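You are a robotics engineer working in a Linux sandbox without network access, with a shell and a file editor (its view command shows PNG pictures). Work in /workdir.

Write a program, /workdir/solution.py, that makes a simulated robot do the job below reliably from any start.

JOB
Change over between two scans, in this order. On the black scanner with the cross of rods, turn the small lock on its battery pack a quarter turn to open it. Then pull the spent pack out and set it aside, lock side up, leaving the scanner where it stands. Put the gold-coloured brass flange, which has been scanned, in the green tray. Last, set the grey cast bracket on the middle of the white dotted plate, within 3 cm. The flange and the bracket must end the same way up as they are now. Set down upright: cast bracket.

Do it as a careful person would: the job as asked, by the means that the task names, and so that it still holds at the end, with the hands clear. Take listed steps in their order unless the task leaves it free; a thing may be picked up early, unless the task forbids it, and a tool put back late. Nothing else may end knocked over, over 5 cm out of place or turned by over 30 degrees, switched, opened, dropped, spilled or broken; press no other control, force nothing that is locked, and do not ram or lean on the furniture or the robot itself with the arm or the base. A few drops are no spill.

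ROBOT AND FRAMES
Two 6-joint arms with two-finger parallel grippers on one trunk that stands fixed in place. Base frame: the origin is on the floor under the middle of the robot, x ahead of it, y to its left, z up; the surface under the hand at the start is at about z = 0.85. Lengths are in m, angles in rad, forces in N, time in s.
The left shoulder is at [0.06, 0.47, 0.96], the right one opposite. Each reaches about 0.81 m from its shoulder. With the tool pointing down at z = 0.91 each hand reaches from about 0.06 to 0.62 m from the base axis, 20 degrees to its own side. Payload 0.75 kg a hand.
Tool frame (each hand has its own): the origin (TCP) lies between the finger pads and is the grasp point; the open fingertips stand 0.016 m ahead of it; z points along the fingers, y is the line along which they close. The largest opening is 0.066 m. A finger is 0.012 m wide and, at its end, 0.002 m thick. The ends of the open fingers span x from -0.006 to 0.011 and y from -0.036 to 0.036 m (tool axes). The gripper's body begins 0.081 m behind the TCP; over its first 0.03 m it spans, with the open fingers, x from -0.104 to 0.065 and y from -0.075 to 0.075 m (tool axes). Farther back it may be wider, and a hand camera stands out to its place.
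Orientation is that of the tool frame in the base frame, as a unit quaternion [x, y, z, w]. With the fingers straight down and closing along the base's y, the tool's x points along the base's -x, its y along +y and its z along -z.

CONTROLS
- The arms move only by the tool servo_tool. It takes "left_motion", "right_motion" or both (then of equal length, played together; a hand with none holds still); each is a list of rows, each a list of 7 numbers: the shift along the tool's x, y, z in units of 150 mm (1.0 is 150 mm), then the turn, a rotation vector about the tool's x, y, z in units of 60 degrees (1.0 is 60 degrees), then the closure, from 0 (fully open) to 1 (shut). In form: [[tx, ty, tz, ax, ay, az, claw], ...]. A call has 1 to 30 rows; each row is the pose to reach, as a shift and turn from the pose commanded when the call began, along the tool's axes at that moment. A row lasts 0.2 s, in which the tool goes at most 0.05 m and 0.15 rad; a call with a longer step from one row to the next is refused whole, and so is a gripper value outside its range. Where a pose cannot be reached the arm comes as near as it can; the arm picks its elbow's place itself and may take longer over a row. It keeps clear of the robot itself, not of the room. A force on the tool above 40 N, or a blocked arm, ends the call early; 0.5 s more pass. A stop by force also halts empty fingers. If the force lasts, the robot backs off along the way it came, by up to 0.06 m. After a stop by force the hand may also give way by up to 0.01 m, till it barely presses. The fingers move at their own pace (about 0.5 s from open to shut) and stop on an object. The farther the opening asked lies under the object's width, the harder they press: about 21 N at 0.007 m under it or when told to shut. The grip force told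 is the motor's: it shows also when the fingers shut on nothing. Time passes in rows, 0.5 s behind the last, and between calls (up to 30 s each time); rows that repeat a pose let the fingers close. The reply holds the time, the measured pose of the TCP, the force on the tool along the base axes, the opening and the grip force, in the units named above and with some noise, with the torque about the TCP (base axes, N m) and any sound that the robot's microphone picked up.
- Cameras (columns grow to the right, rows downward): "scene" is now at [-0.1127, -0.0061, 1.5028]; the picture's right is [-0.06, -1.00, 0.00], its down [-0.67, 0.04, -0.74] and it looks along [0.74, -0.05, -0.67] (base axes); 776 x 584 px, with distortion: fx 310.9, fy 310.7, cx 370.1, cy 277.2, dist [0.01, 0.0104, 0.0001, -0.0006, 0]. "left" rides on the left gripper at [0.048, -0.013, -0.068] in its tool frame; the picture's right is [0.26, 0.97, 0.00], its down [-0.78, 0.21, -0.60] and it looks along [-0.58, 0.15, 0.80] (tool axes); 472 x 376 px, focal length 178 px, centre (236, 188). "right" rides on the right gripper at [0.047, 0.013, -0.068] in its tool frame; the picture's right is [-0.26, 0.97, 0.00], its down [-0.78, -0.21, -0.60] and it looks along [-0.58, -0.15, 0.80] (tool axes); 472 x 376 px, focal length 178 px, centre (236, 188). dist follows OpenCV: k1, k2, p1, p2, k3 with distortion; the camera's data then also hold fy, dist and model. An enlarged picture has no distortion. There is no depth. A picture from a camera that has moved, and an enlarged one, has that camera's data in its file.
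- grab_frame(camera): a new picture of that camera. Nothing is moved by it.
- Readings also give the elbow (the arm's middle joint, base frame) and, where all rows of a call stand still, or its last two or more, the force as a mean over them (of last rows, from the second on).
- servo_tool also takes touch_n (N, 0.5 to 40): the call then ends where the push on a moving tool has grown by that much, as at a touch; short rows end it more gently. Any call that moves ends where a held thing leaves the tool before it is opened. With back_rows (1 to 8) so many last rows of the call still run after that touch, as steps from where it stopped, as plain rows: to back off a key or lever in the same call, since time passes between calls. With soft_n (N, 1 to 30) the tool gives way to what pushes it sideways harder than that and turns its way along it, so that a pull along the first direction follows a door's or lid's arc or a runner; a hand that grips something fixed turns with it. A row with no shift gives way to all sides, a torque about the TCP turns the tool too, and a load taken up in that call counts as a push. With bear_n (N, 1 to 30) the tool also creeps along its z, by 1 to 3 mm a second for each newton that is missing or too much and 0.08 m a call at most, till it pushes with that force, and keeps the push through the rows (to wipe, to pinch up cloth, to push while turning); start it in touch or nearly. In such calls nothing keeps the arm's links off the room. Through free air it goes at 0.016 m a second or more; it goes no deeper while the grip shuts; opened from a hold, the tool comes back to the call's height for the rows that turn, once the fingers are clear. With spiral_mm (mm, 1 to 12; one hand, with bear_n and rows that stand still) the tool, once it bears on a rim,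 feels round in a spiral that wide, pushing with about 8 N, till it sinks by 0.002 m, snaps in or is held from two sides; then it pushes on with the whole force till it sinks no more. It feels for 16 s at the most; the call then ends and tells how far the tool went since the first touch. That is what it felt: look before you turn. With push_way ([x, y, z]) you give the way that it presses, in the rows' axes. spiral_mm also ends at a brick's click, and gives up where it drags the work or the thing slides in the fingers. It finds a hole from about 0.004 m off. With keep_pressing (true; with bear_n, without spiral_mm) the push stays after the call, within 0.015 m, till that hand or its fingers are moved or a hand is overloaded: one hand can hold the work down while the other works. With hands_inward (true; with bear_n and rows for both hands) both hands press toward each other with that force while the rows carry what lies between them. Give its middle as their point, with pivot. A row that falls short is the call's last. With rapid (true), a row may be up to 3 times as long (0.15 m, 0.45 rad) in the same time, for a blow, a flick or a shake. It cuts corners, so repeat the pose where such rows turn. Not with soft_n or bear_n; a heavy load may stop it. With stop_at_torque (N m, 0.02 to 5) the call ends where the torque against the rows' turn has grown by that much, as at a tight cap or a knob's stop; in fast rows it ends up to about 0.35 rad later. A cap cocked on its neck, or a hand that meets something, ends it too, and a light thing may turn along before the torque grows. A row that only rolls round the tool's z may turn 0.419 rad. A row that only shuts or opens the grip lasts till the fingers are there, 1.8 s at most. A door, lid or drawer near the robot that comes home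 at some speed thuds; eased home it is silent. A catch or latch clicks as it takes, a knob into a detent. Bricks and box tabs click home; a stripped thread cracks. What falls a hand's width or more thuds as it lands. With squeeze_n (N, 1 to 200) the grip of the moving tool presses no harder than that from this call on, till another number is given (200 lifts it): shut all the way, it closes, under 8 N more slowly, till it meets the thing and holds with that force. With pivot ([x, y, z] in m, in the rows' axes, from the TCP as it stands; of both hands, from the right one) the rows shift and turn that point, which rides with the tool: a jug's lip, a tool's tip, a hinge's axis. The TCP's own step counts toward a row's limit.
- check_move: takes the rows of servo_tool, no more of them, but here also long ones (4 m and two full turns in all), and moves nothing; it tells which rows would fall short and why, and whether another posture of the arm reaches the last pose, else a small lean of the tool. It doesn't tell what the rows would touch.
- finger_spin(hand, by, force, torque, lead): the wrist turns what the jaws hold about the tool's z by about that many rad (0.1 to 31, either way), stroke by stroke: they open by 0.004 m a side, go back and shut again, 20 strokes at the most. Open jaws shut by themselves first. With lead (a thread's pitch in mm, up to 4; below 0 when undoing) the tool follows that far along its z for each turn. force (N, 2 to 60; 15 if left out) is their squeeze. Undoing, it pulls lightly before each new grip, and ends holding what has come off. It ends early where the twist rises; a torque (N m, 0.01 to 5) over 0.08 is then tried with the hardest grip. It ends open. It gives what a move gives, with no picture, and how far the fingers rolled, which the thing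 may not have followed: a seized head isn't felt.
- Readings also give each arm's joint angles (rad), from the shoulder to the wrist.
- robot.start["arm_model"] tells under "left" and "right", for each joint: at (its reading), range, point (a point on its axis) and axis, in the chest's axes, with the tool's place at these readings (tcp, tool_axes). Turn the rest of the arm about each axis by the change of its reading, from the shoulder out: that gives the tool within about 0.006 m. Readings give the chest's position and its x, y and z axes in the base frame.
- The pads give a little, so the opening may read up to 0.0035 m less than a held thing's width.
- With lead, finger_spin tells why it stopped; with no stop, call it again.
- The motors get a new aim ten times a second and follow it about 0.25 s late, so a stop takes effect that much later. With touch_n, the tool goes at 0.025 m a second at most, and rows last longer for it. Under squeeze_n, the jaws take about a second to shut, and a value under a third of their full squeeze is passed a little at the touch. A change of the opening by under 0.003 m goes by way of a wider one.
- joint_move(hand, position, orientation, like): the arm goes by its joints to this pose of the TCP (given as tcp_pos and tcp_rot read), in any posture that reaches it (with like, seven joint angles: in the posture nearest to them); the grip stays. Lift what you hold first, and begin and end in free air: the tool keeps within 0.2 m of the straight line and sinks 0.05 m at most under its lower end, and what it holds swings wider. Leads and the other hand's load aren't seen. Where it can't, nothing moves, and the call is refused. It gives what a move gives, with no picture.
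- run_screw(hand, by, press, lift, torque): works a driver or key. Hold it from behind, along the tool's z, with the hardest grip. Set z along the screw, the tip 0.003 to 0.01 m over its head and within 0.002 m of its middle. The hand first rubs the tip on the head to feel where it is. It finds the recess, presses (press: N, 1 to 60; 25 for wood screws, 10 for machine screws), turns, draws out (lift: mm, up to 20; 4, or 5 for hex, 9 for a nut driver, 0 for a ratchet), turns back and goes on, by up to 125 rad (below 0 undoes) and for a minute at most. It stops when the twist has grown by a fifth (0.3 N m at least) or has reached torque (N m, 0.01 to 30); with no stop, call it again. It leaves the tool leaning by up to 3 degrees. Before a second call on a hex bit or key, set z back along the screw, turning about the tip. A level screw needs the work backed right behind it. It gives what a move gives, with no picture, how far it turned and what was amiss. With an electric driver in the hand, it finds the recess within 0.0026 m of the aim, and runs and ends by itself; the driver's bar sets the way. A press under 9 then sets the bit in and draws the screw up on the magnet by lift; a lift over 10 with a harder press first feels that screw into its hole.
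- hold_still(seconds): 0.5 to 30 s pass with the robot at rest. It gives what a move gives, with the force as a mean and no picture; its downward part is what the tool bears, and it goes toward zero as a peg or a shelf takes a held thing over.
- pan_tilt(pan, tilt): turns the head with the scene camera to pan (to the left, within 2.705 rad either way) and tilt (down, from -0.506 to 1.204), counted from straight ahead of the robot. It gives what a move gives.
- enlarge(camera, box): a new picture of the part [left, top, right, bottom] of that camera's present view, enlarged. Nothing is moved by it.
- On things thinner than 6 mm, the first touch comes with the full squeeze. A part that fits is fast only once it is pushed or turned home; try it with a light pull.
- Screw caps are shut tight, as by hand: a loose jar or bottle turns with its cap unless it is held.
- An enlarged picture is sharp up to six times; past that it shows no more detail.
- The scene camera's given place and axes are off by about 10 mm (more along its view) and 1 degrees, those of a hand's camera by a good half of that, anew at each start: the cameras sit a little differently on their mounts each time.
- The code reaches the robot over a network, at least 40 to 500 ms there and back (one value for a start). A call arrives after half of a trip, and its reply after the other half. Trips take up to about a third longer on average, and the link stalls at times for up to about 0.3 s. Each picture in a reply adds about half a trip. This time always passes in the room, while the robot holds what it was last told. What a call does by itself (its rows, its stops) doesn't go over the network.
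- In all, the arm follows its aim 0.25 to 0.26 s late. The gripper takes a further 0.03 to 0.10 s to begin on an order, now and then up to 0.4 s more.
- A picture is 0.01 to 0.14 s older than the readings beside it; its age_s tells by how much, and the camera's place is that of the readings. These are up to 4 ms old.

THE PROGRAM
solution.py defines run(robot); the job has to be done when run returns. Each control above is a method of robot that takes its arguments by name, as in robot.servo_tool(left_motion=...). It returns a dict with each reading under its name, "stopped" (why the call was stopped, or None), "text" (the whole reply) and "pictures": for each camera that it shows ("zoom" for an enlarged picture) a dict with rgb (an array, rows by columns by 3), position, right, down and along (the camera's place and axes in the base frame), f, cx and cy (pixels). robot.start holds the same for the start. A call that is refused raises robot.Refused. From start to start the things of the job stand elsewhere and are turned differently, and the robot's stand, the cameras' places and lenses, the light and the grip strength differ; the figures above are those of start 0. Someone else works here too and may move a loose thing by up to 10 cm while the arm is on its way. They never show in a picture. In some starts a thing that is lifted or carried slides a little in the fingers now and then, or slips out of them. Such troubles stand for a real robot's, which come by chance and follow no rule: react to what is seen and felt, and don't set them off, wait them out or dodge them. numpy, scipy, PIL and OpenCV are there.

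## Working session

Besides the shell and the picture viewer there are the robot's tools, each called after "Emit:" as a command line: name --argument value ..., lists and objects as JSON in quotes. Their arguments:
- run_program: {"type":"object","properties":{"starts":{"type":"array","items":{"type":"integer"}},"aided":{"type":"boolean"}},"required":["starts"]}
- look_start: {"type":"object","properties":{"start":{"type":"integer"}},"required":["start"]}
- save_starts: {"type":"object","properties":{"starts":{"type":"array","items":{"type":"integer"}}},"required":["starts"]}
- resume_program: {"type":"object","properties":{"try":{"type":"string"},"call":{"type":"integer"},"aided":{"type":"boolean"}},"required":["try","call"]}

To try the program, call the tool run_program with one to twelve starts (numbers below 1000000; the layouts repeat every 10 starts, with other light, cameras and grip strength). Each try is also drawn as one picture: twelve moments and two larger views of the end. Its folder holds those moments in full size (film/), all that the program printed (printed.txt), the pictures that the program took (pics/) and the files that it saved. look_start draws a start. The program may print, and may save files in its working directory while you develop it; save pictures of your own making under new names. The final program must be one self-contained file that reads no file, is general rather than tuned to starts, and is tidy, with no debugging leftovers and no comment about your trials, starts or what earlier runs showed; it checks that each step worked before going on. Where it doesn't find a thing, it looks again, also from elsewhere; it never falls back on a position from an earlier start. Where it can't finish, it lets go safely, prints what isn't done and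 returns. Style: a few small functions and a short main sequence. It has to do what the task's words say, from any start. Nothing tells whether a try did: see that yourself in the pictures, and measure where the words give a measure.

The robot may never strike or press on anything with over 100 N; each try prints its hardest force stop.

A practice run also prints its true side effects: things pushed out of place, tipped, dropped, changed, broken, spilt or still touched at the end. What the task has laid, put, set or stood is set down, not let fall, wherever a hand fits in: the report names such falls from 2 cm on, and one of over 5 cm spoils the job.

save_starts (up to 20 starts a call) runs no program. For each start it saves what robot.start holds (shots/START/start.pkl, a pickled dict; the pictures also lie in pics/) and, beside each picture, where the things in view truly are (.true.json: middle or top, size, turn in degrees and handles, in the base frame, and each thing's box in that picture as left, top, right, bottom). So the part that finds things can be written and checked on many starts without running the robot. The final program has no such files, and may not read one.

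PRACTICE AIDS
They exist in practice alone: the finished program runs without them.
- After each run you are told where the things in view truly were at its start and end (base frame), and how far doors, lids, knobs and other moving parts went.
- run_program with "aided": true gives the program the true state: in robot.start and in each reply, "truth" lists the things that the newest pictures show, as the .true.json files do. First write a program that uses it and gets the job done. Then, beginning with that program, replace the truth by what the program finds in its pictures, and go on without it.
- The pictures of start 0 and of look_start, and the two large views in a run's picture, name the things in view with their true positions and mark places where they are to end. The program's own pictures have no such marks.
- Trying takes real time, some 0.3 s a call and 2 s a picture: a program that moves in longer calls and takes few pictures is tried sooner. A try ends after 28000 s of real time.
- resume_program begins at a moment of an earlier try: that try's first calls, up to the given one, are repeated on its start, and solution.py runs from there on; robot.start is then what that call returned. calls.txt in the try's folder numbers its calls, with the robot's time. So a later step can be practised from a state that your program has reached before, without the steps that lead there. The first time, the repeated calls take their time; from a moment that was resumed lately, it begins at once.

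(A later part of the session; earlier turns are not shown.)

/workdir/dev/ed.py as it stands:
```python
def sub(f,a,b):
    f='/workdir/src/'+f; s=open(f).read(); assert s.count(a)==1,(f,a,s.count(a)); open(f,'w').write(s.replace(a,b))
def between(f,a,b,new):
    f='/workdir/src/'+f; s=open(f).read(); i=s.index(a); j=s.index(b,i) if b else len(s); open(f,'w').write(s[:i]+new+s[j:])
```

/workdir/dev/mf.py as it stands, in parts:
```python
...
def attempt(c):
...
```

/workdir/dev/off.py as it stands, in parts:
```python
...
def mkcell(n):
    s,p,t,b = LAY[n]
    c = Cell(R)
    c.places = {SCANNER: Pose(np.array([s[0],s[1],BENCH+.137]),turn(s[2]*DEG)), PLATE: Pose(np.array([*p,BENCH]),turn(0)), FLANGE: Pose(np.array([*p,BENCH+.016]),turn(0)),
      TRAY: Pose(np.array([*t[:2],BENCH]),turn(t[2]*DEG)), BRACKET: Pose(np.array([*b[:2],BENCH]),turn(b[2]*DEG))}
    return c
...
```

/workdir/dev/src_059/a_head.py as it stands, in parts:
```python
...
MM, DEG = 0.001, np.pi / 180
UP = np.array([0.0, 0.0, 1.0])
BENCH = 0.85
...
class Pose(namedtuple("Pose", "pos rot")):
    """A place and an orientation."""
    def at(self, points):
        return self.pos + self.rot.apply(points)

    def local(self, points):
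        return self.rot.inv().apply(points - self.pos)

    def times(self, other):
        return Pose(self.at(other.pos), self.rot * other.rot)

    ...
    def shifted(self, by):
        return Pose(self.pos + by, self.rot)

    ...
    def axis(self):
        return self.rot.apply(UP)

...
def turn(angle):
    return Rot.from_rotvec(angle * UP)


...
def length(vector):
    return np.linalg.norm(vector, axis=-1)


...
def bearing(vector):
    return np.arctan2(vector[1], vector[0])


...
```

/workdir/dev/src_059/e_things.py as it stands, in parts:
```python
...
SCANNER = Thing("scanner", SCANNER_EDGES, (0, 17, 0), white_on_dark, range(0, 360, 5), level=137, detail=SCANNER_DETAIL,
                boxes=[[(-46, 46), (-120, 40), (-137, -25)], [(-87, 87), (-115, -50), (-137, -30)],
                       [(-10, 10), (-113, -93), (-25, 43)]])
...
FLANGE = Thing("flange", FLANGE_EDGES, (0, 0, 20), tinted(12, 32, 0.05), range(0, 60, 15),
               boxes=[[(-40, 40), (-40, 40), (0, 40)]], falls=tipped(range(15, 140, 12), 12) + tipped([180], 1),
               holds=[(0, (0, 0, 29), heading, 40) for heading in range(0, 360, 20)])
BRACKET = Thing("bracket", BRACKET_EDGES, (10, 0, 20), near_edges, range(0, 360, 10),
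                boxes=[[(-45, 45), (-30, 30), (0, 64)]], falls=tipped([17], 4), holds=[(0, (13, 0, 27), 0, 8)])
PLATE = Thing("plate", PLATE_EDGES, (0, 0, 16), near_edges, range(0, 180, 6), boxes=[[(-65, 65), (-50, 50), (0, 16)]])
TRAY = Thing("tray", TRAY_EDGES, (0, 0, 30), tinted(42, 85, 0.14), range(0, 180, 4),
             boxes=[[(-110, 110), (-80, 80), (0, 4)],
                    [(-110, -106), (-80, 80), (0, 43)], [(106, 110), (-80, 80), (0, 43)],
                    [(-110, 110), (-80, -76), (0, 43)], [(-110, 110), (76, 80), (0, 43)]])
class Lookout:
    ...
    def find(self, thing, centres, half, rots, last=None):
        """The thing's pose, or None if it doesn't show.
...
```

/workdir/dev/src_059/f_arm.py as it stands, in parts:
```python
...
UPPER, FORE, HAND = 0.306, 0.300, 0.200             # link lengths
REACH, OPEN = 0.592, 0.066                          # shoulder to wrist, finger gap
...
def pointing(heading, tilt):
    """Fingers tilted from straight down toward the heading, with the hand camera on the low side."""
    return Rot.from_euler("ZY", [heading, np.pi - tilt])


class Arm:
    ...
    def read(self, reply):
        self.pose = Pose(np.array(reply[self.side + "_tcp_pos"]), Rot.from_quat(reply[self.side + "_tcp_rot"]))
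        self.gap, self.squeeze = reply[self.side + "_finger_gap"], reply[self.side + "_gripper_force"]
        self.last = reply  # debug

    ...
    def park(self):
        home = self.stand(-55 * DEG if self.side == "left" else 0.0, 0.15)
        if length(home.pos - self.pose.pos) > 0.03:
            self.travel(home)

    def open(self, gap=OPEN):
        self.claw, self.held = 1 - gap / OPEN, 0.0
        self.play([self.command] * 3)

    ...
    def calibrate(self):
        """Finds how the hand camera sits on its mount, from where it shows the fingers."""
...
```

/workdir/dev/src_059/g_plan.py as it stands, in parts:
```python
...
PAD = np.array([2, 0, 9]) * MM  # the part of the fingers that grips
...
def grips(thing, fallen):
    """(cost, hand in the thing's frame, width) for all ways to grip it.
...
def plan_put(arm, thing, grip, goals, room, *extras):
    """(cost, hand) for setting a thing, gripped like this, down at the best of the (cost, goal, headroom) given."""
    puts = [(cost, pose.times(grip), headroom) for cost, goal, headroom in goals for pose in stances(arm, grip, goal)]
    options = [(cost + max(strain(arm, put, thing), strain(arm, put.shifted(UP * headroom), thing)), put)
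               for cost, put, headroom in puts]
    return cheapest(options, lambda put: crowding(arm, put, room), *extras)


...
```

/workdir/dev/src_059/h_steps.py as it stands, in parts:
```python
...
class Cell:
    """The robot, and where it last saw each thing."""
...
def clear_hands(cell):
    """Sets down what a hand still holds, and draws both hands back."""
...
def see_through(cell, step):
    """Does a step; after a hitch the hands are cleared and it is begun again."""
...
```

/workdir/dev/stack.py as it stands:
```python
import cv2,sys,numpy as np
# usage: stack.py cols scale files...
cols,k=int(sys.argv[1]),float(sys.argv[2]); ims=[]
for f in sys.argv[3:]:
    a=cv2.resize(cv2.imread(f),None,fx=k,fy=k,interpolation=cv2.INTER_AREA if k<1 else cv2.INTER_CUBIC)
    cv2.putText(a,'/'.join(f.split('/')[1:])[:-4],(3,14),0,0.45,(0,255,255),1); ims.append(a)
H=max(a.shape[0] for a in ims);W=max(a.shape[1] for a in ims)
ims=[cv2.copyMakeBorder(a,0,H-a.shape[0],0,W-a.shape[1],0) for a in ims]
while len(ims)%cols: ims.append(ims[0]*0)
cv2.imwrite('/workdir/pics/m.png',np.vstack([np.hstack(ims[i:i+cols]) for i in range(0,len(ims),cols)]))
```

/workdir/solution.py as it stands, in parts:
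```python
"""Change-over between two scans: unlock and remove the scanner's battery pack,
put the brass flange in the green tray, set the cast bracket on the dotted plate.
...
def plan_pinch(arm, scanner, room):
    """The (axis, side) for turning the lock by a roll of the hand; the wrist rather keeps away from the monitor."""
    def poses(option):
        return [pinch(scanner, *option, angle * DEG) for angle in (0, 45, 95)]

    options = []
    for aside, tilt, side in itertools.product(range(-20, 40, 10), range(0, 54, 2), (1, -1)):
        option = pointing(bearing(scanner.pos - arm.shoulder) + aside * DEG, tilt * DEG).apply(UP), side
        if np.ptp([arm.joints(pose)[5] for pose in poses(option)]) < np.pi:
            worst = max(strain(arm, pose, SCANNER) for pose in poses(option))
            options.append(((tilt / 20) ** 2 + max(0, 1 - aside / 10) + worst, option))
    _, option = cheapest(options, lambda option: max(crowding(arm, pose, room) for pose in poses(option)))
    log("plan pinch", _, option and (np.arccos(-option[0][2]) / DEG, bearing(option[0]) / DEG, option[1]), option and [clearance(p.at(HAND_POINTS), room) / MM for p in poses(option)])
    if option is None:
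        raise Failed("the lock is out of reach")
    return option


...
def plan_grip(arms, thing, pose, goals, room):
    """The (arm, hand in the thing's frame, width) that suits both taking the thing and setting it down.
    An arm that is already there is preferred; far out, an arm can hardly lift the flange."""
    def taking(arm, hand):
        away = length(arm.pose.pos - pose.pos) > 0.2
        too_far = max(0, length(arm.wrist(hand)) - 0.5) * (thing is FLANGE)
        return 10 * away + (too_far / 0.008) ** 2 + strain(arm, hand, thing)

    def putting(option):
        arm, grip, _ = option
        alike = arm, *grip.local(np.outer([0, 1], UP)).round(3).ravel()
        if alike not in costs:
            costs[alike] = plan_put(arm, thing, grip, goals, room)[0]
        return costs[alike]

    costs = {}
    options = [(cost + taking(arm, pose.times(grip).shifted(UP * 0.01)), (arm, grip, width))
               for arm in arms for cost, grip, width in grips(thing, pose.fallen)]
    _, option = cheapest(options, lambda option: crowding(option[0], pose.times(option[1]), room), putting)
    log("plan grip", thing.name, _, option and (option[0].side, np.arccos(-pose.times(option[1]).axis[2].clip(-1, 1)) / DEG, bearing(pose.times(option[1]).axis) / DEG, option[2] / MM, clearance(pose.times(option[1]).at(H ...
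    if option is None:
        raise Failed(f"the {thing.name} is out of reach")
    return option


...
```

```bash
cd /workdir; cp dev/final_059.py solution.py; for s in 430 431 432 435 436 437 438 439; do echo "== $s"; grep "SLIP\|plan grip\|plan pinch\|^carry\|wing" runs/061_start$s/log.txt | cut -c1-100 | sed -n '/SLIP test/,$p' | grep -v "test drop" | awk '{printf "%s | ", $0} END{print ""}' | sed 's/battery pack/pack/g; s/plan grip/G/g; s/plan pinch/P/g; s/  */ /g' | cut -c1-1300; done; tail -12 runs/061_start438/log.txt | grep -v "\-> d"; tail -8 runs/061_start430/log.txt | grep -v "\-> d"
```

```text
== 430
SLIP test pack 6 9 [ 560. 271.7 1083.2] | G pack inf None | 
== 431
SLIP test pack 3 7 [ 544.6 381.3 1003.6] | G pack 41.33 ['left', 28.81, 89.4, 50.0, -5.12, 425.22] | G pack 29.58 ['left', 36.19, 90.59, 50.0, -8.91, 436.23] | carry pack 12.47 [500. 450. 880.] rise 40.0 clear 2.81 | P 1.93 [18.0, 17.33, -1] [17.61, 17.63, 17.81] | P 4.58 [24.0, 15.55, 1] [13.43, 11.41, 15.95] | wing 0.63 89.77 | G flange 18.89 ['right', 39.0, 40.08, 40.0, 53.22, 489.54] | G flange 8.89 ['right', 39.0, 39.51, 40.0, 40.8, 491.92] | carry flange 8.19 [359.7 104.5 854. ] rise 60.0 clear 12.58 | SLIP test flange 4 10 [457.9 -9.2 960.2] | G flange 14.83 ['left', 36.0, -68.97, 40.0, 21.03, 504.16] | G flange 6.1 ['left', 36.0, -67.42, 40.0, 16.75, 506.07] | carry flange 3.53 [382.9 109.4 854. ] rise 60.0 clear 20.59 | G bracket 11.72 ['right', 27.0, -62.37, 8.0, 41.54, 472.95] | G bracket 1.72 ['right', 27.0, -63.38, 8.0, 41.08, 473.27] | carry bracket 1.03 [544.2 -91.6 866. ] rise 20.0 clear 44.23 | SLIP test bracket 8 9 [552.7 -85.4 929.3] | G bracket 11.44 ['right', 30.0, 39.22, 8.0, 39.62, 540.35] | G bracket 1.41 ['right', 27.0, 38.08, 8.0, 43.19, 548.13] | carry bracket 0.49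 [537.9 -88.1 866. ] rise 20.0 clear 45.06 | 
== 432
SLIP test pack 6 7 [ 510.2 274.8 1004.1] | G pack 13.2 ['left', 21.0, -24.64, 36.0, 23.13, 435.89] | G pack 2.73 ['left', 12.0, -23.33, 36.0, 22.49, 463.49] | carry pack 2.69 [500. 370. 880.] rise 20.0 clear 25.16 | P 1.35 [10.0, -2.15, 1] [17.46, 17.06, 21.16] | P 0.64 [6.0, -3.02, 1] [19.81, 19.77, 22.05] | wing 0.6 90.06 | G flange 14.65 ['right', 36.0, 39.6, 40.0, 35.28, 450.92] | G flange 4.64 ['right', 36.0, 37.84, 40.0, 41.65, 447.49] | carry flange 3.86 [388.4 59.2 854. ] rise 60.0 clear 17.26 | SLIP test flange 6 11 [447.6 -45.9 965.1] | G flange 20.53 ['right', 46.28, 102.25, 9.5, 14.82, 442.24] | G flange 9.61 ['right', 46.84, 98.94, 9.5, 18.48, 429.59] | carry flange 4.23 [423.2 58.4 884. ] rise 70.0 clear 14.43 | G bracket 10.56 ['right', 18.0, 59.97, 8.0, 35.15, 366.06] | G bracket 0.55 ['right', 18.0, 58.92, 8.0, 46.19, 360.76] | carry bracket 0.67 [ 539.8 -193. 866. ] rise 20.0 clear 47.93 | SLIP test bracket 2 8 [ 422.7 -206.5 926.1] | G bracket 10.56 ['right', 18.0, 48.93, 8.0, 23.89, 408.99] | G bracket 0.53 ['right', 18.0, 48.64, 8.0, 36.87, 406.33] | carry bracket 0.8 [ 539.7 -198. 866. ] rise 20.0 clear 47.19 | 
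== 435
SLIP test pack 3 7 [ 549.4 175.5 1000.2] | G pack 29.54 ['left', 47.39, -58.6, 50.0, -0.65, 530.22] | G pack 20.53 ['left', 46.41, -62.19, 50.0, -2.0, 528.22] | carry pack 7.02 [520. 270. 880.] rise 70.0 clear 14.34 | P 3.28 [20.0, 7.19, -1] [13.7, 14.08, 17.63] | P 3.26 [14.0, 6.88, -1] [12.41, 14.28, 19.2] | wing 0.57 89.6 | G flange 11.33 ['right', 24.0, 20.07, 40.0, 47.68, 492.33] | G flange 1.33 ['right', 24.0, 21.06, 40.0, 49.19, 492.74] | carry flange 1.7 [373.4 -10. 854. ] rise 60.0 clear 27.98 | SLIP test flange 8 10 [392.8 -30.9 966.4] | G flange 11.42 ['right', 24.0, 31.36, 40.0, 23.3, 491.13] | G flange 1.37 ['right', 24.0, 32.08, 40.0, 25.66, 491.6] | carry flange 1.41 [372.7 -9. 854. ] rise 40.0 clear 27.94 | G bracket 10.72 ['right', 18.0, 116.64, 8.0, 35.59, 390.78] | G bracket 0.72 ['right', 18.0, 116.88, 8.0, 44.76, 385.21] | carry bracket 0.72 [ 539.6 -184.2 866. ] rise 20.0 clear 46.7 | SLIP test bracket 4 9 [ 437.4 -187.5 923.7] | G bracket 10.61 ['right', 18.0, 80.57, 8.0, 27.54, 440.6] | G bracket 0.62 ['right', 18.0, 82.23, 8.0, 31.02, 441.53] | carry bracket 0.81 [ 535.5 -189.1 866. ] rise 20.0 clear 47.2 | 
== 436
SLIP test pack 6 7 [ 570.1 275.7 1004.7] | G pack 13.19 ['left', 21.0, -23.48, 36.0, 24.74, 488.51] | G pack 3.0 ['left', 18.0, -21.46, 36.0, 25.82, 497.04] | carry pack 2.82 [580. 270. 880.] rise 20.0 clear 26.96 | P 3.35 [18.0, 9.21, 1] [12.56, 12.86, 16.71] | P 2.2 [14.0, 8.95, 1] [14.9, 15.33, 19.35] | wing 0.56 89.44 | G flange 25.48 ['right', 42.0, 40.53, 40.0, 28.85, 498.88] | G flange 15.55 ['right', 39.0, 36.06, 40.0, 26.85, 503.47] | carry flange 13.16 [460. 10. 850.] rise 40.0 clear 41.45 | SLIP test flange 5 8 [493.8 -36.3 933.3] | G flange 24.92 ['right', 39.0, 45.33, 40.0, 33.86, 494.51] | G flange 14.96 ['right',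 39.0, 40.48, 40.0, 30.14, 498.92] | carry flange 13.02 [460. 10. 850.] rise 20.0 clear 40.38 | G flange 15.74 ['left', 42.0, -31.37, 40.0, 26.24, 487.59] | G flange 7.25 ['left', 42.0, -29.72, 40.0, 15.27, 482.62] | carry flange 4.45 [588. 100.4 854. ] rise 60.0 clear 20.41 | carry flange 2.13 [588.6 112.3 854. ] rise 78.66 clear 20.13 | G bracket 12.2 ['right', 33.0, 149.69, 8.0, 45.03, 519.29] | G bracket 2.2 ['right', 33.0, 143.91, 8.0, 41.28, 507.1] | carry bracket 0.96 [ 593. -130.3 866. ] rise 20.0 clear 42.07 | SLIP test bracket 7 9 [ 581. -141.2 931.6] | G bracket 11.68 ['right', 30.0, 45.8, 8.0, 36.05, 543.39] | G bracket 1.65 ['right', 30.0, 40.9
== 437
SLIP test pack 6 7 [584.4 167.1 984.4] | G pack 13.93 ['left', 27.0, 8.14, 36.0, 30.51, 550.66] | G pack 3.8 ['left', 24.0, 4.92, 36.0, 32.72, 554.29] | carry pack 2.87 [600. 170. 880.] rise 20.0 clear 36.43 | P 4.35 [18.0, -19.47, 1] [12.68, 13.47, 19.19] | P 4.33 [18.0, -19.4, 1] [12.54, 13.33, 19.01] | wing 0.52 87.32 | G flange 14.05 ['right', 33.0, 20.22, 40.0, 50.1, 409.94] | G flange 4.07 ['right', 33.0, 21.06, 40.0, 43.08, 416.15] | carry flange 3.75 [502.4 -52.5 854. ] rise 60.0 clear 23.55 | SLIP test flange 6 10 [ 514.4 -134.2 961.5] | G flange 19.63 ['right', 42.0, 60.57, 40.0, 44.62, 454.38] | G flange 9.64 ['right', 42.0, 61.5, 40.0, 40.87, 459.39] | carry flange 7.98 [517. 9.2 854. ] rise 60.0 clear 17.03 | G bracket 10.65 ['right', 18.0, 84.5, 8.0, 45.42, 341.29] | G bracket 0.65 ['right', 18.0, 85.52, 8.0, 46.47, 340.77] | carry bracket 0.64 [ 542. -290.9 866. ] rise 20.0 clear 48.06 | SLIP test bracket 6 9 [ 500.5 -273.2 923.9] | G bracket 10.52 ['right', 18.0, 29.92, 8.0, 44.72, 446.54] | G bracket 0.52 ['right', 18.0, 31.37, 8.0, 45.31, 444.37] | carry bracket 0.33 [ 539.3 -289.6 866. ] rise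 20.0 clear 48.24 | 
== 438
SLIP test pack 2 7 [530.8 321.7 994.2] | G pack 40.69 ['left', 41.18, 109.42, 50.0, -11.87, 412.21] | G pack 19.78 ['left', 49.01, 109.67, 50.0, -3.01, 431.78] | carry pack 4.6 [520. 450. 880.] rise 50.0 clear 26.55 | P 0.98 [10.0, 27.97, 1] [19.64, 20.08, 20.28] | P 1.02 [10.0, 28.81, 1] [19.44, 20.24, 20.3] | wing 0.56 89.61 | G flange 17.9 ['right', 42.0, 59.31, 40.0, 54.58, 433.71] | G flange 7.88 ['right', 42.0, 56.54, 40.0, 42.27, 448.12] | carry flange 5.86 [543.1 -29.9 854. ] rise 60.0 clear 15.83 | SLIP test flange 4 7 [540.8 -86.2 965.5] | G flange 67.2 ['left', 65.22, -58.85, 40.0, 4.02, 542.67] | G flange inf None | 
== 439
SLIP test pack 4 7 [ 530.1 313.4 1005.3] | G pack 55.3 ['left', 26.06, 60.45, 50.0, 8.68, 488.26] | G pack 42.79 ['left', 8.73, 58.36, 50.0, -2.47, 488.71] | carry pack 23.29 [501.9 331.5 867.2] rise 20.0 clear 6.57 | G pack 29.42 ['left', 58.27, 58.32, 50.0, -1.84, 447.4] | G pack 19.89 ['left', 60.28, 61.36, 50.0, -1.13, 450.11] | carry pack 8.91 [540. 30. 880.] rise 70.0 clear 21.01 | P 5.59 [32.0, -32.35, -1] [13.7, 15.32, 13.05] | P 5.19 [26.0, -32.35, -1] [15.56, 17.39, 14.78] | wing 0.64 90.53 | G flange 25.87 ['right', 39.0, 20.46, 40.0, 27.21, 500.65] | G flange 16.05 ['right', 39.0, 18.27, 40.0, 28.91, 501.91] | carry flange 13.7 [420. -30. 850.] rise 40.0 clear 31.54 | SLIP test flange 2 6 [490.2 -68.2 928.1] | G flange 24.55 ['right', 30.0, 42.06, 40.0, 32.68, 500.68] | G flange 14.59 ['right', 33.0, 40.18, 40.0, 28.03, 491.01] | carry flange 13.46 [420. -30. 850.] rise 40.0 clear 27.25 | G flange 18.24 ['left', 36.0, -44.77, 40.0, 15.52, 506.66] | G flange 8.88 ['left', 33.0, -44.06, 40.0, 15.43, 512.57] | carry flange 3.98 [420.8 153.4 854. ] rise 60.0 clear 14.81 | G bracket 11.48 ['right', 27.0,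 -1.71, 8.0, 41.03, 419.62] | G bracket 1.5 ['right', 27.0, -3.8, 8.0, 41.09, 410.32] | carry bracket 0.94 [541.9 -93.5 866. ] rise 20.0 clear 44.18 | SLIP test bracket 5 7
                ~~~~^^^^^^^^^^^^^^^^^^^^^^^^^^
  File "solution.py", line 1022, in take
    pose, (arm, grip, width) = approach(cell, seen_as, plan)
                               ~~~~~~~~^^^^^^^^^^^^^^^^^^^^^
  File "solution.py", line 947, in approach
    chosen = plan(pose)
  File "solution.py", line 1019, in plan
    return plan_grip(arms, thing, pose, goals(), cell.room(thing))
  File "solution.py", line 829, in plan_grip
    raise Failed(f"the {thing.name} is out of reach")
<run_path>.Failed: the flange is out of reach

    arm, grip, *_ = plan(pose)
                    ~~~~^^^^^^
  File "solution.py", line 1019, in plan
    return plan_grip(arms, thing, pose, goals(), cell.room(thing))
  File "solution.py", line 829, in plan_grip
    raise Failed(f"the {thing.name} is out of reach")
<run_path>.Failed: the battery pack is out of reach
```

```bash
cd /workdir; f1=$(ls runs/061_start438/*head_flange.jpg | tail -1); f2=$(ls runs/061_start430/*head_battery_pack.jpg | tail -1); n=$(grep -A40 "SLIP test flange" runs/061_start437/log.txt | grep -A1 "head flange 0.[6-9]" | grep -o "d[0-9][0-9]*" | head -1); f3=$(ls runs/061_start437/${n}_*.jpg); n=$(grep -A40 "SLIP test flange" runs/061_start435/log.txt | grep -A1 "head flange 0.[6-9]" | grep -o "d[0-9][0-9]*" | head -1); f4=$(ls runs/061_start435/${n}_*.jpg); python3 dev/stack.py 4 0.6 $f1 $f2 $f3 $f4
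```

```text
(no output)
```

View /workdir/pics/m.png

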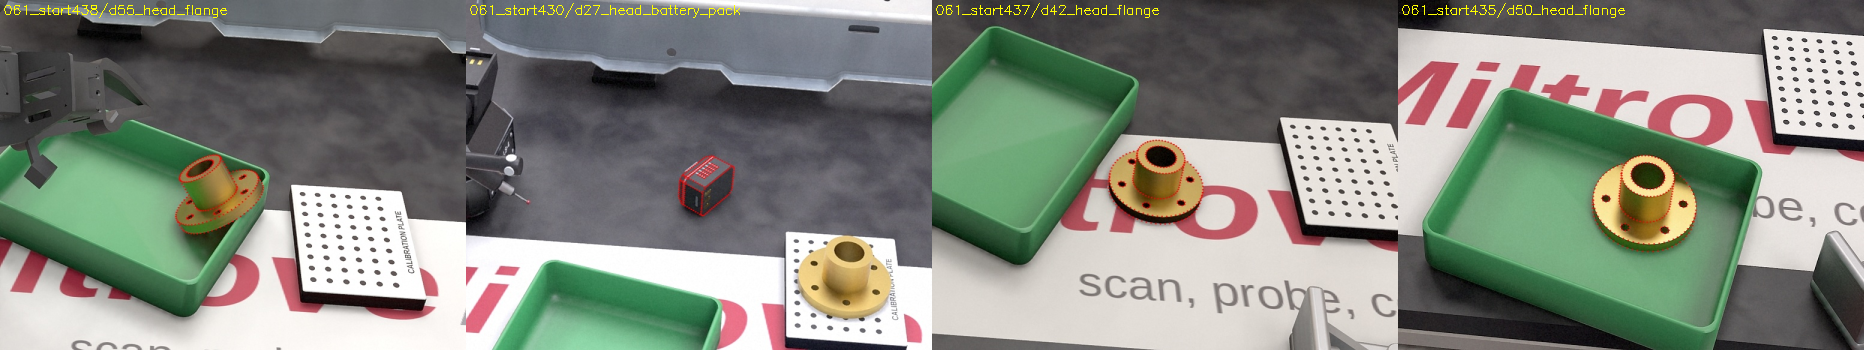

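```bash
cd /workdir; cat > dev/ml.py <<'E'
exec(open('dev/mf.py').read().split("for yaw in range")[0])
tot=bad=0
for n in map(int,sys.argv[1]):
    res=[]
    for inward in (1,-1):
      for tilt in (28,42):
        for shift in (-0.025,0.025):
            c=mkcell(n); tray=c.places[TRAY]; a=c.places[PLATE].pos if n not in (6,9) else np.array([.45,0,BENCH])
            # where the way from the plate to the tray's middle crosses the rim
            d=tray.local(a)[:2]; k=np.argmax(abs(d)/[.108,.078]); p=d/(abs(d)/[.108,.078]).max(); p[1-k]=np.clip(p[1-k]+shift,-[.065,.035][1-k],[.065,.035][1-k])
            nrm=np.zeros(2); nrm[k]=-np.sign(p[k])*inward; way=tray.rot.apply([*nrm,0])
            t=tilt*DEG; back=max(0.04*np.cos(t)-max(0,0.08*np.sin(t)-0.04)/np.tan(t),0.01)
            rot=turn(bearing(way))*Rot.from_euler('y',t)
            c.places[FLANGE]=Pose(tray.at([*p,0])+way*(back+.002)+UP*(0.04*np.sin(t)+0.004*(inward>0)),rot)
            out=[]
            for _ in range(4):
                out+=attempt(c)
                if out[-2] in('FAIL','TRAY'): break
            tot+=1; bad+=out[-2]=='FAIL'
            res.append('/'.join(o if isinstance(o,str) else o[0]+str(o[1]) for o in out[:-1])[:22]+('' if out[-2]=='FAIL' else out[-1][0]+str(out[-1][1])))
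    print(n,*res,flush=True)
print('failed',bad,'of',tot)
E
(timeout 500 python3 dev/ml.py 01234 > /tmp/a.txt 2>&1 & timeout 500 python3 dev/ml.py 56789 > /tmp/b.txt 2>&1; wait); cat /tmp/a.txt /tmp/b.txt; grep -n "^def grips" -A26 src/g_plan.py; grep -n "grips(\|stances(" src/*.py
```

```text
0 TRAYl30 TRAYl30 TRAYl36 TRAYl30 TRAYr52 TRAYr52 TRAYr56 TRAYr56
1 TRAYl30 TRAYl28 TRAYl35 TRAYl35 TRAYl29 TRAYr45 TRAYr38 TRAYr54
2 TRAYl37 TRAYl37 TRAYl36 TRAYl42 TRAYr32 TRAYr38 TRAYr26 TRAYr37
3 TRAYl41 TRAYl35 TRAYl44 TRAYl36 TRAYr52 TRAYr49 TRAYr56 TRAYr42
4 TRAYr24 TRAYr34 TRAYr32 TRAYr27 TRAYr29 TRAYr22 TRAYr30 TRAYr27
failed 0 of 40
5 TRAYr26 TRAYr35 TRAYr35 TRAYr17 TRAYr38 TRAYr33 TRAYr43 TRAYr39
6 TRAYl52 TRAYl45 TRAYl58 TRAYl51 up/r54/up/r30/up/r33/ur33 TRAYl47 up/r62/up/r33/up/r33/ur33 TRAYl54
7 TRAYr35 TRAYr35 FAIL FAIL TRAYr32 TRAYr32 TRAYr26 TRAYr26
8 TRAYl71 FAIL TRAYl68 FAIL TRAYr45 TRAYr45 TRAYr39 TRAYr39
9 TRAYl28 TRAYl30 TRAYl35 TRAYl36 TRAYr40 TRAYr58 TRAYr42 TRAYr54
failed 4 of 40
76:def grips(thing, fallen):
77-    """(cost, hand in the thing's frame, width) for all ways to grip it.
78-    The bracket is gripped clear of its wall, a fallen flange by its rim."""
79-    tilts = range(30, 115, 6) if fallen else range(18 if thing is BRACKET else 0, 62, 3)
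80-    holds, rolls = thing.holds, (0, np.pi) if fallen or thing is BRACKET else (0,)
81-    if fallen and thing is FLANGE:
82-        holds = [(0, turn(heading).apply([-0.031, 0, 0.005]), heading, 0.0095) for _, _, heading, _ in holds]
83-        tilts, rolls = (90,), (np.pi / 2, -np.pi / 2)
84-    for (cost, point, heading, width), tilt, roll in itertools.product(holds, tilts, rolls):
85-        rot = pointing(heading, tilt * DEG) * turn(roll)
86-        yield cost + (min(tilt, 60) / 25) ** 2 + abs(roll) / 4, Pose(point - rot.apply(PAD), rot), width
87-
88-
89-def stances(arm, grip, goal):
90-    """The thing's poses at a goal: that is a pose itself, or else a point to stand on, turned as suits the arm.
91-    Held by its rim, it is set on its edge, from where it rocks upright."""
92-    if isinstance(goal, Pose):
93-        return [goal]
94-    if length(goal - arm.shoulder) > REACH + 0.8 * HAND:
95-        return []
96-    heading, by_rim = bearing(grip.rot.apply([-0.01, 0, 1])), abs(grip.rot.apply([0, 1, 0])[2]) > 0.9
97-    lean = Rot.from_euler("ZYZ", [bearing(goal - arm.shoulder), 48 * DEG * by_rim, -heading])
98-    return [Pose(goal + 0.03 * by_rim * UP, turn(aside * DEG) * lean) for aside in (-40, -20, 0, 20, 40)]
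99-
100-
101-def plan_put(arm, thing, grip, goals, room, *extras):
102-    """(cost, hand) for setting a thing, gripped like this, down at the best of the (cost, goal, headroom) given."""
src/g_plan.py:76:def grips(thing, fallen):
src/g_plan.py:89:def stances(arm, grip, goal):
src/g_plan.py:103:    puts = [(cost, pose.times(grip), headroom) for cost, goal, headroom in goals for pose in stances(arm, grip, goal)]
src/g_plan.py:126:               for arm in arms for cost, grip, width in grips(thing, pose.fallen)]
```

```bash
cd /workdir; cat > /tmp/e.py <<'E'
import sys; sys.path.insert(0,'dev')
from ed import *
between('g_plan.py','def grips(thing, fallen):','def plan_put(','''def grips(thing, pose):
    """(cost, hand in the thing's frame, width) for all ways to grip it.
    The bracket is gripped clear of its wall, a leaning flange also from the side, a fallen one by its rim."""
    flattest = 84 if thing is FLANGE and pose.axis[2] < 0.95 else 60
    tilts = range(30, 115, 6) if pose.fallen else range(18 if thing is BRACKET else 0, flattest + 1, 3)
    holds, rolls = thing.holds, (0, np.pi) if pose.fallen or thing is BRACKET else (0,)
    if pose.fallen and thing is FLANGE:
        holds = [(0, turn(heading).apply([-0.031, 0, 0.005]), heading, 0.0095) for _, _, heading, _ in holds]
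        tilts, rolls = (90,), (np.pi / 2, -np.pi / 2)
    for (cost, point, heading, width), tilt, roll in itertools.product(holds, tilts, rolls):
        rot = pointing(heading, tilt * DEG) * turn(roll)
        yield cost + (min(tilt, 70 if flattest > 60 and not pose.fallen else 60) / 25) ** 2 + abs(roll) / 4, Pose(point - rot.apply(PAD), rot), width


def stances(arm, thing, grip, goal):
    """The thing's poses at a goal: that is a pose itself, or else a point to stand on, turned as suits the arm.
    A flange that is held from the side is set on its edge, from where it rocks upright."""
    if isinstance(goal, Pose):
        return [goal]
    if length(goal - arm.shoulder) > REACH + 0.8 * HAND:
        return []
    heading, tilt = bearing(grip.rot.apply([-0.01, 0, 1])), np.arccos(np.clip(-grip.axis[2], -1, 1))
    lean = tilt - 42 * DEG if thing is FLANGE and tilt > 62 * DEG else 0.0
    rot = Rot.from_euler("ZYZ", [bearing(goal - arm.shoulder), lean, -heading])
    return [Pose(goal + 0.04 * np.sin(lean) * UP, turn(aside * DEG) * rot) for aside in (-40, -20, 0, 20, 40)]


''')
sub('g_plan.py','(min(tilt, 70 if flattest > 60 and not pose.fallen else 60) / 25)','(min(tilt, flattest) / 25)')
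sub('g_plan.py','''    puts = [(cost, pose.times(grip), headroom) for cost, goal, headroom in goals for pose in stances(arm, grip, goal)]
''','''    puts = [(cost, pose.times(grip), headroom)
            for cost, goal, headroom in goals for pose in stances(arm, thing, grip, goal)]
''')
sub('g_plan.py','grips(thing, pose.fallen)','grips(thing, pose)')
E
python3 /tmp/e.py; (timeout 500 python3 dev/ml.py 01234 > /tmp/a.txt 2>&1 & timeout 500 python3 dev/ml.py 56789 > /tmp/b.txt 2>&1; wait); cat /tmp/a.txt /tmp/b.txt; timeout 200 python3 dev/mf.py 8 0.53 -0.015 45; grep -n "def move_flange" -A14 src/h_steps.py; grep -n "^TRAY" -A5 src/e_things.py
```

```text
0 TRAYl30 TRAYl30 TRAYl36 TRAYl30 TRAYl43 TRAYl43 TRAYl40 TRAYl40
1 TRAYl30 TRAYl28 TRAYl35 TRAYl35 TRAYl37 TRAYl37 TRAYl37 TRAYl42
2 TRAYl37 TRAYl37 TRAYl36 TRAYl42 TRAYr32 TRAYr38 TRAYr26 TRAYr37
3 TRAYl41 TRAYl35 TRAYl44 TRAYl36 TRAYr52 TRAYl52 TRAYr56 TRAYl51
4 TRAYr24 TRAYr34 TRAYr32 TRAYr27 TRAYr29 TRAYr22 TRAYr26 TRAYr27
failed 0 of 40
5 TRAYr26 TRAYr35 TRAYr35 TRAYr17 TRAYr38 TRAYr33 TRAYr37 TRAYr39
6 TRAYl52 TRAYl45 TRAYl51 TRAYl51 up/r54/up/r30/up/r33/ur33 TRAYl47 TRAYl64 TRAYl54
7 TRAYr37 TRAYr40 TRAYr37 TRAYr37 TRAYr32 TRAYr32 TRAYr26 TRAYr26
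8 up/r46/TRAYr42 up/r49/TRAYr42 up/r45/TRAYr42 up/r45/TRAYr42 TRAYr45 TRAYr45 TRAYr39 TRAYr39
9 TRAYl28 TRAYl30 TRAYl35 TRAYl36 TRAYl35 TRAYl35 TRAYl33 TRAYl33
failed 0 of 40
-116 TRAY ('l', 65, 572, 25, 1, 10, 58, 4) 0s
-71 TRAY ('r', 50, 581, 16, -1, 11, 55, -1) 0s
-26 TRAY ('r', 65, 567, 25, -2, 11, 55, -1) 0s
19 TRAY ('l', 65, 577, 28, -2, 10, 58, 4) 0s
64 TRAY ('l', 50, 588, 16, 3, 9, 58, 6) 0s
109 TRAY ('r', 65, 569, 28, -2, 11, 55, -1) 0s
154 TRAY ('r', 50, 582, 16, 3, 9, 55, -1) 0s
199 TRAY ('l', 50, 592, 68, 1, 9, 58, 6) 1s
257:def move_flange(cell):
258-    def goals():
259-        return [(20 * abs(x) + 60 * abs(y), cell.places[TRAY].at([x, y, z]), 0.055)
260-                for x, y, z in lattice(UP * 0.004, (0.045, 0.016, 0), 0.016)] + stopovers(cell, FLANGE)
261-
262-    def in_tray(pose):
263-        return (abs(cell.places[TRAY].local(pose.pos)) < (0.08, 0.05, 0.025)).all()
264-
265-    cell.find(TRAY)
266-    bring(cell, FLANGE, [cell.right, cell.left], goals, in_tray, TRAY)
267-
268-
269-def move_bracket(cell):
270-    def goals():
271-        return [(0, cell.places[PLATE].at(PLATE.anchor), 0.025)] + stopovers(cell, BRACKET)
57:TRAY = Thing("tray", TRAY_EDGES, (0, 0, 30), tinted(42, 85, 0.14), range(0, 180, 4),
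58-             boxes=[[(-110, 110), (-80, 80), (0, 4)],
59-                    [(-110, -106), (-80, 80), (0, 43)], [(106, 110), (-80, 80), (0, 43)],
60-                    [(-110, 110), (-80, -76), (0, 43)], [(-110, 110), (76, 80), (0, 43)]])
61-
62-
```

```bash
cd /workdir; cat > /tmp/e.py <<'E'
import sys; sys.path.insert(0,'dev')
from ed import *
sub('g_plan.py','''        yield cost + (min(tilt, flattest) / 25) ** 2 + abs(roll) / 4, Pose(point - rot.apply(PAD), rot), width
''','''        cost += (min(tilt, 60) / 25) ** 2 + abs(roll) / 4 + 20 * (60 < tilt and not pose.fallen)
        yield cost, Pose(point - rot.apply(PAD), rot), width
''')
E
python3 /tmp/e.py; (timeout 500 python3 dev/ml.py 01234 > /tmp/a.txt 2>&1 & timeout 500 python3 dev/ml.py 56789 > /tmp/b.txt 2>&1; wait); cat /tmp/a.txt /tmp/b.txt
cat > dev/test_fl2.py <<'E'

def run(robot):
    cell = Cell(robot)
    for arm in (cell.left, cell.right): arm.park(); arm.calibrate(); arm.park()
    for thing in (TRAY, PLATE, BRACKET): cell.find(thing)
    cell.places[FLANGE] = cell.places[PLATE].shifted(UP * 0.016)
    y = 0.331 if cell.places[TRAY].pos[0] > 0.5 else 0.276
    cell.places[SCANNER] = Pose(np.array([.576, y, .987]), turn(46 * DEG)) if y > .3 else Pose(np.array([.692, y, .987]), turn(-94 * DEG))
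    try:
        see_through(cell, move_flange); print('ok')
    except Failed as e: print(e); clear_hands(cell)
E
dev/mk.sh dev/test_fl2.py; awk '{printf "%s:%s ", $1,substr($4,1,1)}' runs/061_start438/calls.txt | tail -c 260; echo;  awk '{printf "%s:%s ", $1,substr($4,1,1)}' runs/054_start350/calls.txt | tail -c 200
```

```text
0 TRAYl30 TRAYl30 TRAYl36 TRAYl30 TRAYr52 TRAYr52 TRAYr56 TRAYr56
1 TRAYl30 TRAYl28 TRAYl35 TRAYl35 TRAYl29 TRAYr45 TRAYr38 TRAYr54
2 TRAYl37 TRAYl37 TRAYl36 TRAYl42 TRAYr32 TRAYr38 TRAYr26 TRAYr37
3 TRAYl41 TRAYl35 TRAYl44 TRAYl36 TRAYr52 TRAYr49 TRAYr56 TRAYr42
4 TRAYr24 TRAYr34 TRAYr32 TRAYr27 TRAYr29 TRAYr22 TRAYr30 TRAYr27
failed 0 of 40
5 TRAYr26 TRAYr35 TRAYr35 TRAYr17 TRAYr38 TRAYr33 TRAYr43 TRAYr39
6 TRAYl52 TRAYl45 TRAYl58 TRAYl51 up/r54/up/r30/up/r33/ur33 TRAYl47 up/r62/up/r33/up/r33/ur33 TRAYl54
7 TRAYr35 TRAYr35 TRAYr37 TRAYr40 TRAYr32 TRAYr32 TRAYr26 TRAYr26
8 up/r56/TRAYr42 up/r49/TRAYr42 TRAYl68 up/r45/TRAYr42 TRAYr45 TRAYr45 TRAYr39 TRAYr39
9 TRAYl28 TRAYl30 TRAYl35 TRAYl36 TRAYr40 TRAYr58 TRAYr42 TRAYr54
failed 0 of 40
s 158:g 159:e 160:g 161:e 162:s 163:e 164:e 165:s 166:e 167:g 168:e 169:s 170:s 171:g 172:e 173:s 174:s 175:s 176:s 177:s 178:s 179:s 180:s 181:s 182:s 183:s 184:e 185:e 186:e 187:e 188:p 189:h 190:g 191:e 192:e 193:e 194:s 195:e 196:g 197:e 198:s 199:s 200:s 
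e 137:e 138:s 139:e 140:g 141:e 142:s 143:s 144:g 145:e 146:s 147:s 148:s 149:s 150:s 151:s 152:s 153:s 154:s 155:s 156:s 157:s 158:e 159:e 160:e 161:e 162:e 163:e 164:e 165:e 166:e 167:e 168:s 169:s 
```

Emit:
resume_program --try "061_start438" --call 183

```text
start 438: the program ran to its end; ended at 574 s after 140 calls; force stops 4, the hardest at 40 N; side effects: flange spare was dropped, not set down; brass flange was let fall 6 cm into its place; picture: runs/062_start438/film.png
truly, at the start (base frame, m): scanner battery lock middle [0.576, 0.33, 0.992], turned to 0.0 degrees (shut 0.0, open 90.0); laser scanner middle [0.603, 0.3, 0.939], turned 43.0 degrees; brass flange middle [0.54, -0.19, 0.886], turned 0.0 degrees; pass tray top [0.564, 0.017, 0.854], turned -116.0 degrees; cast bracket middle [0.33, -0.32, 0.882], turned 12.0 degrees; calibration plate middle [0.54, -0.19, 0.858], turned 0.0 degrees; upright monitor middle [0.54, 0.561, 1.185], turned 0.0 degrees; parts tray middle [0.564, 0.017, 0.872], turned -116.0 degrees
truly, at the end (base frame, m): scanner battery lock middle [0.521, 0.457, 0.885], turned to 90.0 degrees (shut 0.0, open 90.0); laser scanner middle [0.603, 0.301, 0.939], turned 43.0 degrees; brass flange middle [0.551, -0.053, 0.874], turned 7.0 degrees; pass tray top [0.563, 0.015, 0.854], turned -117.0 degrees; cast bracket middle [0.33, -0.32, 0.882], turned 12.0 degrees; calibration plate middle [0.54, -0.19, 0.858], turned 0.0 degrees; upright monitor middle [0.534, 0.574, 1.185], turned -9.0 degrees
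truly, parts that move: scanner battery lock turns from 0 (shut) to 90 (open) degrees: 0 at the start, 0 to 90 on the way, 90 at the end; cell left door turns from 0 (shut) to 105 (open) degrees: 0 at the start, 0 to 0 on the way, 0 at the end; scan button slides from 0 (shut) to 3 (open) mm: -0 at the start, -0 to -0 on the way, -0 at the end; clear button slides from 0 (shut) to 3 (open) mm: -0 at the start, -0 to -0 on the way, -0 at the end
the hand camera doesn't find the flange
```

Emit:
resume_program --try "054_start350" --call 157

```text
start 350: the program ran to its end; ended at 518 s after 75 calls; force stops 0; side effects: brass flange was let fall 5 cm into its place; picture: runs/063_start350/film.png
truly, at the start (base frame, m): scanner battery lock middle [0.692, 0.276, 0.992], turned to 0.0 degrees (shut 0.0, open 90.0); laser scanner middle [0.652, 0.279, 0.939], turned -94.0 degrees; brass flange middle [0.54, -0.09, 0.886], turned 0.0 degrees; pass tray top [0.395, 0.114, 0.854], turned 167.0 degrees; cast bracket middle [0.376, -0.219, 0.882], turned 174.0 degrees; calibration plate middle [0.54, -0.09, 0.858], turned 0.0 degrees; parts tray middle [0.395, 0.114, 0.872], turned 167.0 degrees; battery pack middle [0.703, 0.275, 0.971], turned -94.0 degrees
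truly, at the end (base frame, m): scanner battery lock middle [0.624, 0.421, 0.885], turned to 89.8 degrees (shut 0.0, open 90.0); laser scanner middle [0.654, 0.28, 0.939], turned -97.0 degrees; brass flange middle [0.432, 0.102, 0.874], turned 134.0 degrees; pass tray top [0.404, 0.107, 0.854], turned 168.0 degrees; cast bracket middle [0.376, -0.219, 0.882], turned 174.0 degrees; calibration plate middle [0.54, -0.09, 0.858], turned 0.0 degrees
truly, parts that move: scanner battery lock turns from 0 (shut) to 90 (open) degrees: 0 at the start, 0 to 90 on the way, 89.8 at the end; scan button slides from 0 (shut) to 3 (open) mm: -0 at the start, -0 to -0 on the way, -0 at the end; mode dial turns from -55 (shut) to 55 (open) degrees: -55 at the start, -55 to -55 on the way, -55 at the end; clear button slides from 0 (shut) to 3 (open) mm: -0 at the start, -0 to -0 on the way, -0 at the end; print button slides from 0 (shut) to 3 (open) mm: -0 at the start, -0 to -0 on the way, -0 at the end; light button slides from 0 (shut) to 3 (open) mm: -0 at the start, -0 to -0 on the way, -0 at the end
ok
```

```bash
cd /workdir; cp dev/final_059.py solution.py; grep -v "\-> d" runs/062_start438/log.txt | grep -v "head \(tray\|plate\|bracket\|mount\)" | cut -c1-150 | sed -n '3,75p'
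```

```text
fingers right 0.74
mount right [-3.6 -2.  -0.3] [ 0.2 -0.6 -0. ]
  head flange 0.17 [ 529.6 -170.8  870.5] 1.95 tilt 3.36
  head flange 0.73 [541.2 -53.8 887.3] -0.51 tilt 36.3
plan grip flange 45.99 ['left', 61.99, -60.04, 40.0, 6.46, 531.47]
  head flange 0.73 [540.  -53.7 888.3] -0.56 tilt 36.36
  hand flange 0.81 [549.5 -80.3 872.3] -3.07 lean [ 28.2 -15.4   0. ] off [  9.5 -26.6 -16. ]
plan grip flange 52.62 ['right', 49.94, 61.38, 40.0, 12.67, 502.78]
plan grip flange 52.62 ['right', 49.94, 61.38, 40.0, 12.67, 502.78]
  head flange 0.7 [536.4 -79.7 885. ] -2.23 tilt 37.53
  hand flange 0.75 [558.6 -76.2 879.9] -9.69 lean [ 26.4 -19.3   0. ] off [22.2  3.5 -5.1]
plan grip flange 42.65 ['right', 48.55, 28.75, 40.0, 17.22, 506.05]
  settle [-1.5 -0.6 -3.4] [-0.4  0.1  0.3]
  hand flange 0.6 [560.6 -82.9 873.4] -10.57 lean [ 27.  -19.9   0. ] off [ 2.1 -6.7 -6.4]
  settle [ 1.5 -0.2  1. ] [ 0.6 -0.3 -0.1]
  settle [ 0.7 -1.1  0.8] [ 0.   0.1 -0.4]
   gripped t 434.9 pos [566.8 -72.3 905.2] F [-12.6, -14.1, 3.1] gap 39.6 26.0
   lifted t 436.5 pos [564.2 -73.9 905.5] F [3.2, 3.0, -12.9] gap 39.6 26.3
carry flange 15.35 [400.   30.  875.1] rise 60.0 clear 29.19
STOP [] [18.5, 16.7, -24.5] 39.6 [562.2 -73.  926.2] 1.06
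STOP stopped in row 3 (right hand): the force on the tool passed its limit at 40 N (the reading [3.3, 4.1, 0.1] 39.6 [561.2 -70.  929.4] 1.05
STOP stopped in row 7 (right hand): the force on the tool passed its limit at 40 N (the reading [-0.9, -1.2, -2.5] 39.6 [561.7 -66.2 933.8] 1.04
STOP stopped in row 8 (right hand): the force on the tool passed its limit at 40 N (the reading [-0.5, -0.2, -1.2] 39.6 [562.6 -64.5 942.7] 1.03
STOP stopped in row 7 (right hand): the force on the tool passed its limit at 40 N (the reading [-1.1, -0.6, -2.1] 39.6 [561.2 -62.4 944. ] 1.03
SLIPPED or held up the right arm is held up
  lowered [0.7 9.4 5.5] [3.1, 2.5, 1.9]
   opened t 452.0 pos [561.2 -44.9 967.4] F [3.2, 2.0, -6.4] gap 65.7 0.0
  head flange 0.19 [560.5 -82.7 874. ] -11.65 tilt 37.16
  head flange 0.75 [537.6 -54.6 870.9] 7.31 tilt 0.69
plan grip flange 19.86 ['right', 45.0, 27.31, 40.0, 16.89, 499.98]
  head flange 0.35 [536.4 -54.7 872.9] 7.11 tilt 1.76
  head flange 0.31 [538.7 -58.5 863.6] 1.38 tilt 9.48
  head flange 0.31 [541.1 -56.6 864. ] 33.33 tilt 4.88
  hand flange 0.58 [548.9 -64.3 846.9] 2.24 lean [-2.4 -2.7  0. ] off [ 11.4  -9.7 -24.1]
plan grip flange 19.08 ['right', 45.0, 22.19, 40.0, -0.15, 502.88]
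  settle [ 0.1 -1.9  0. ] [-0.1 -0.1 -0.4]
  hand flange 0.47 [555.3 -62.5 851.6] 3.29 lean [-2.9 -2.4  0. ] off [3.4 4.4 1.1]
  head flange 0.19 [554.6 -69.4 849.5] 2.16 tilt 3.49
  head flange 0.75 [537.5 -54.6 871. ] 7.29 tilt 0.7
plan grip flange 19.84 ['right', 45.0, 27.29, 40.0, 16.96, 499.96]
  head flange 0.34 [536.  -54.7 873.1] 6.83 tilt 1.72
  head flange 0.29 [538.8 -58.5 863.4] 1.56 tilt 9.31
  head flange 0.28 [537.  -58.5 864.9] 28.99 tilt 9.55
  hand flange 0.59 [548.9 -64.4 846.6] 2.73 lean [-2.5 -2.8  0. ] off [ 16.5 -14.5 -21.7]
plan grip flange 18.89 ['right', 45.0, 22.67, 40.0, 0.03, 502.44]
  settle [-0.2 -0.6 -0.7] [ 0.1  0.  -0. ]
  hand flange 0.47 [555.1 -62.6 851.5] 1.29 lean [-2.8 -2.4  0. ] off [3.2 4.6 0.8]
  head flange 0.19 [553.1 -70.  851.4] 4.38 tilt 4.1
  head flange 0.75 [537.6 -54.6 870.9] 7.31 tilt 0.68
plan grip flange 19.88 ['right', 45.0, 27.31, 40.0, 16.84, 500.01]
  head flange 0.34 [537.  -54.7 871.7] 6.91 tilt 1.07
  head flange 0.35 [540.3 -55.  868.1] 7.24 tilt 1.06
  head flange 0.26 [568.9 -84.9 859.5] 29.08 tilt 5.62
  hand flange 0.57 [548.5 -64.8 846.9] 2.47 lean [-2.5 -2.8  0. ] off [ 16.2 -15.  -21.2]
plan grip flange 18.64 ['right', 45.0, 22.41, 40.0, 0.33, 502.33]
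  settle [0.5 0.3 0.4] [ 0.2  0.1 -0.3]
  hand flange 0.47 [555.2 -62.4 851.6] 3.7 lean [-2.9 -2.4  0. ] off [3.7 5.  0.6]
  head flange 0.2 [557.  -70.4 851.2] 3.0 tilt 2.99
  head flange 0.75 [537.7 -54.6 870.8] 7.32 tilt 0.69
plan grip flange 19.89 ['right', 45.0, 27.32, 40.0, 16.8, 500.02]
  head flange 0.37 [537.1 -54.8 871.2] 6.74 tilt 1.34
  head flange 0.28 [541.8 -59.1 858.7] 0.89 tilt 11.65
  head flange 0.28 [540.2 -58.7 862. ] 35.04 tilt 9.34
  hand flange 0.59 [549.3 -64.3 847. ] 2.46 lean [-2.6 -2.7  0. ] off [ 17.5 -14.1 -21.7]
plan grip flange 19.05 ['right', 45.0, 22.4, 40.0, -0.12, 502.81]
  settle [0.8 1.6 0.1] [-0.2  0.2 -0.1]
  hand flange 0.48 [555.2 -62.3 851.2] 2.43 lean [-2.9 -2.4  0. ] off [3.1 4.7 0.7]
  head flange 0.76 [536.7 -67.7 868.7] 6.59 tilt 1.28
plan grip flange 19.76 ['right', 42.0, 46.59, 40.0, 15.9, 495.56]
  head flange 0.63 [533.6 -67.6 871.7] 6.38 tilt 1.4
  hand flange 0.5 [547.6 -59.7 849.9] 5.68 lean [-2.9 -3.5  0. ] off [ 18.9   3.1 -20.5]
  head flange 0.77 [534.5 -67.5 870.7] 6.6 tilt 1.34
```

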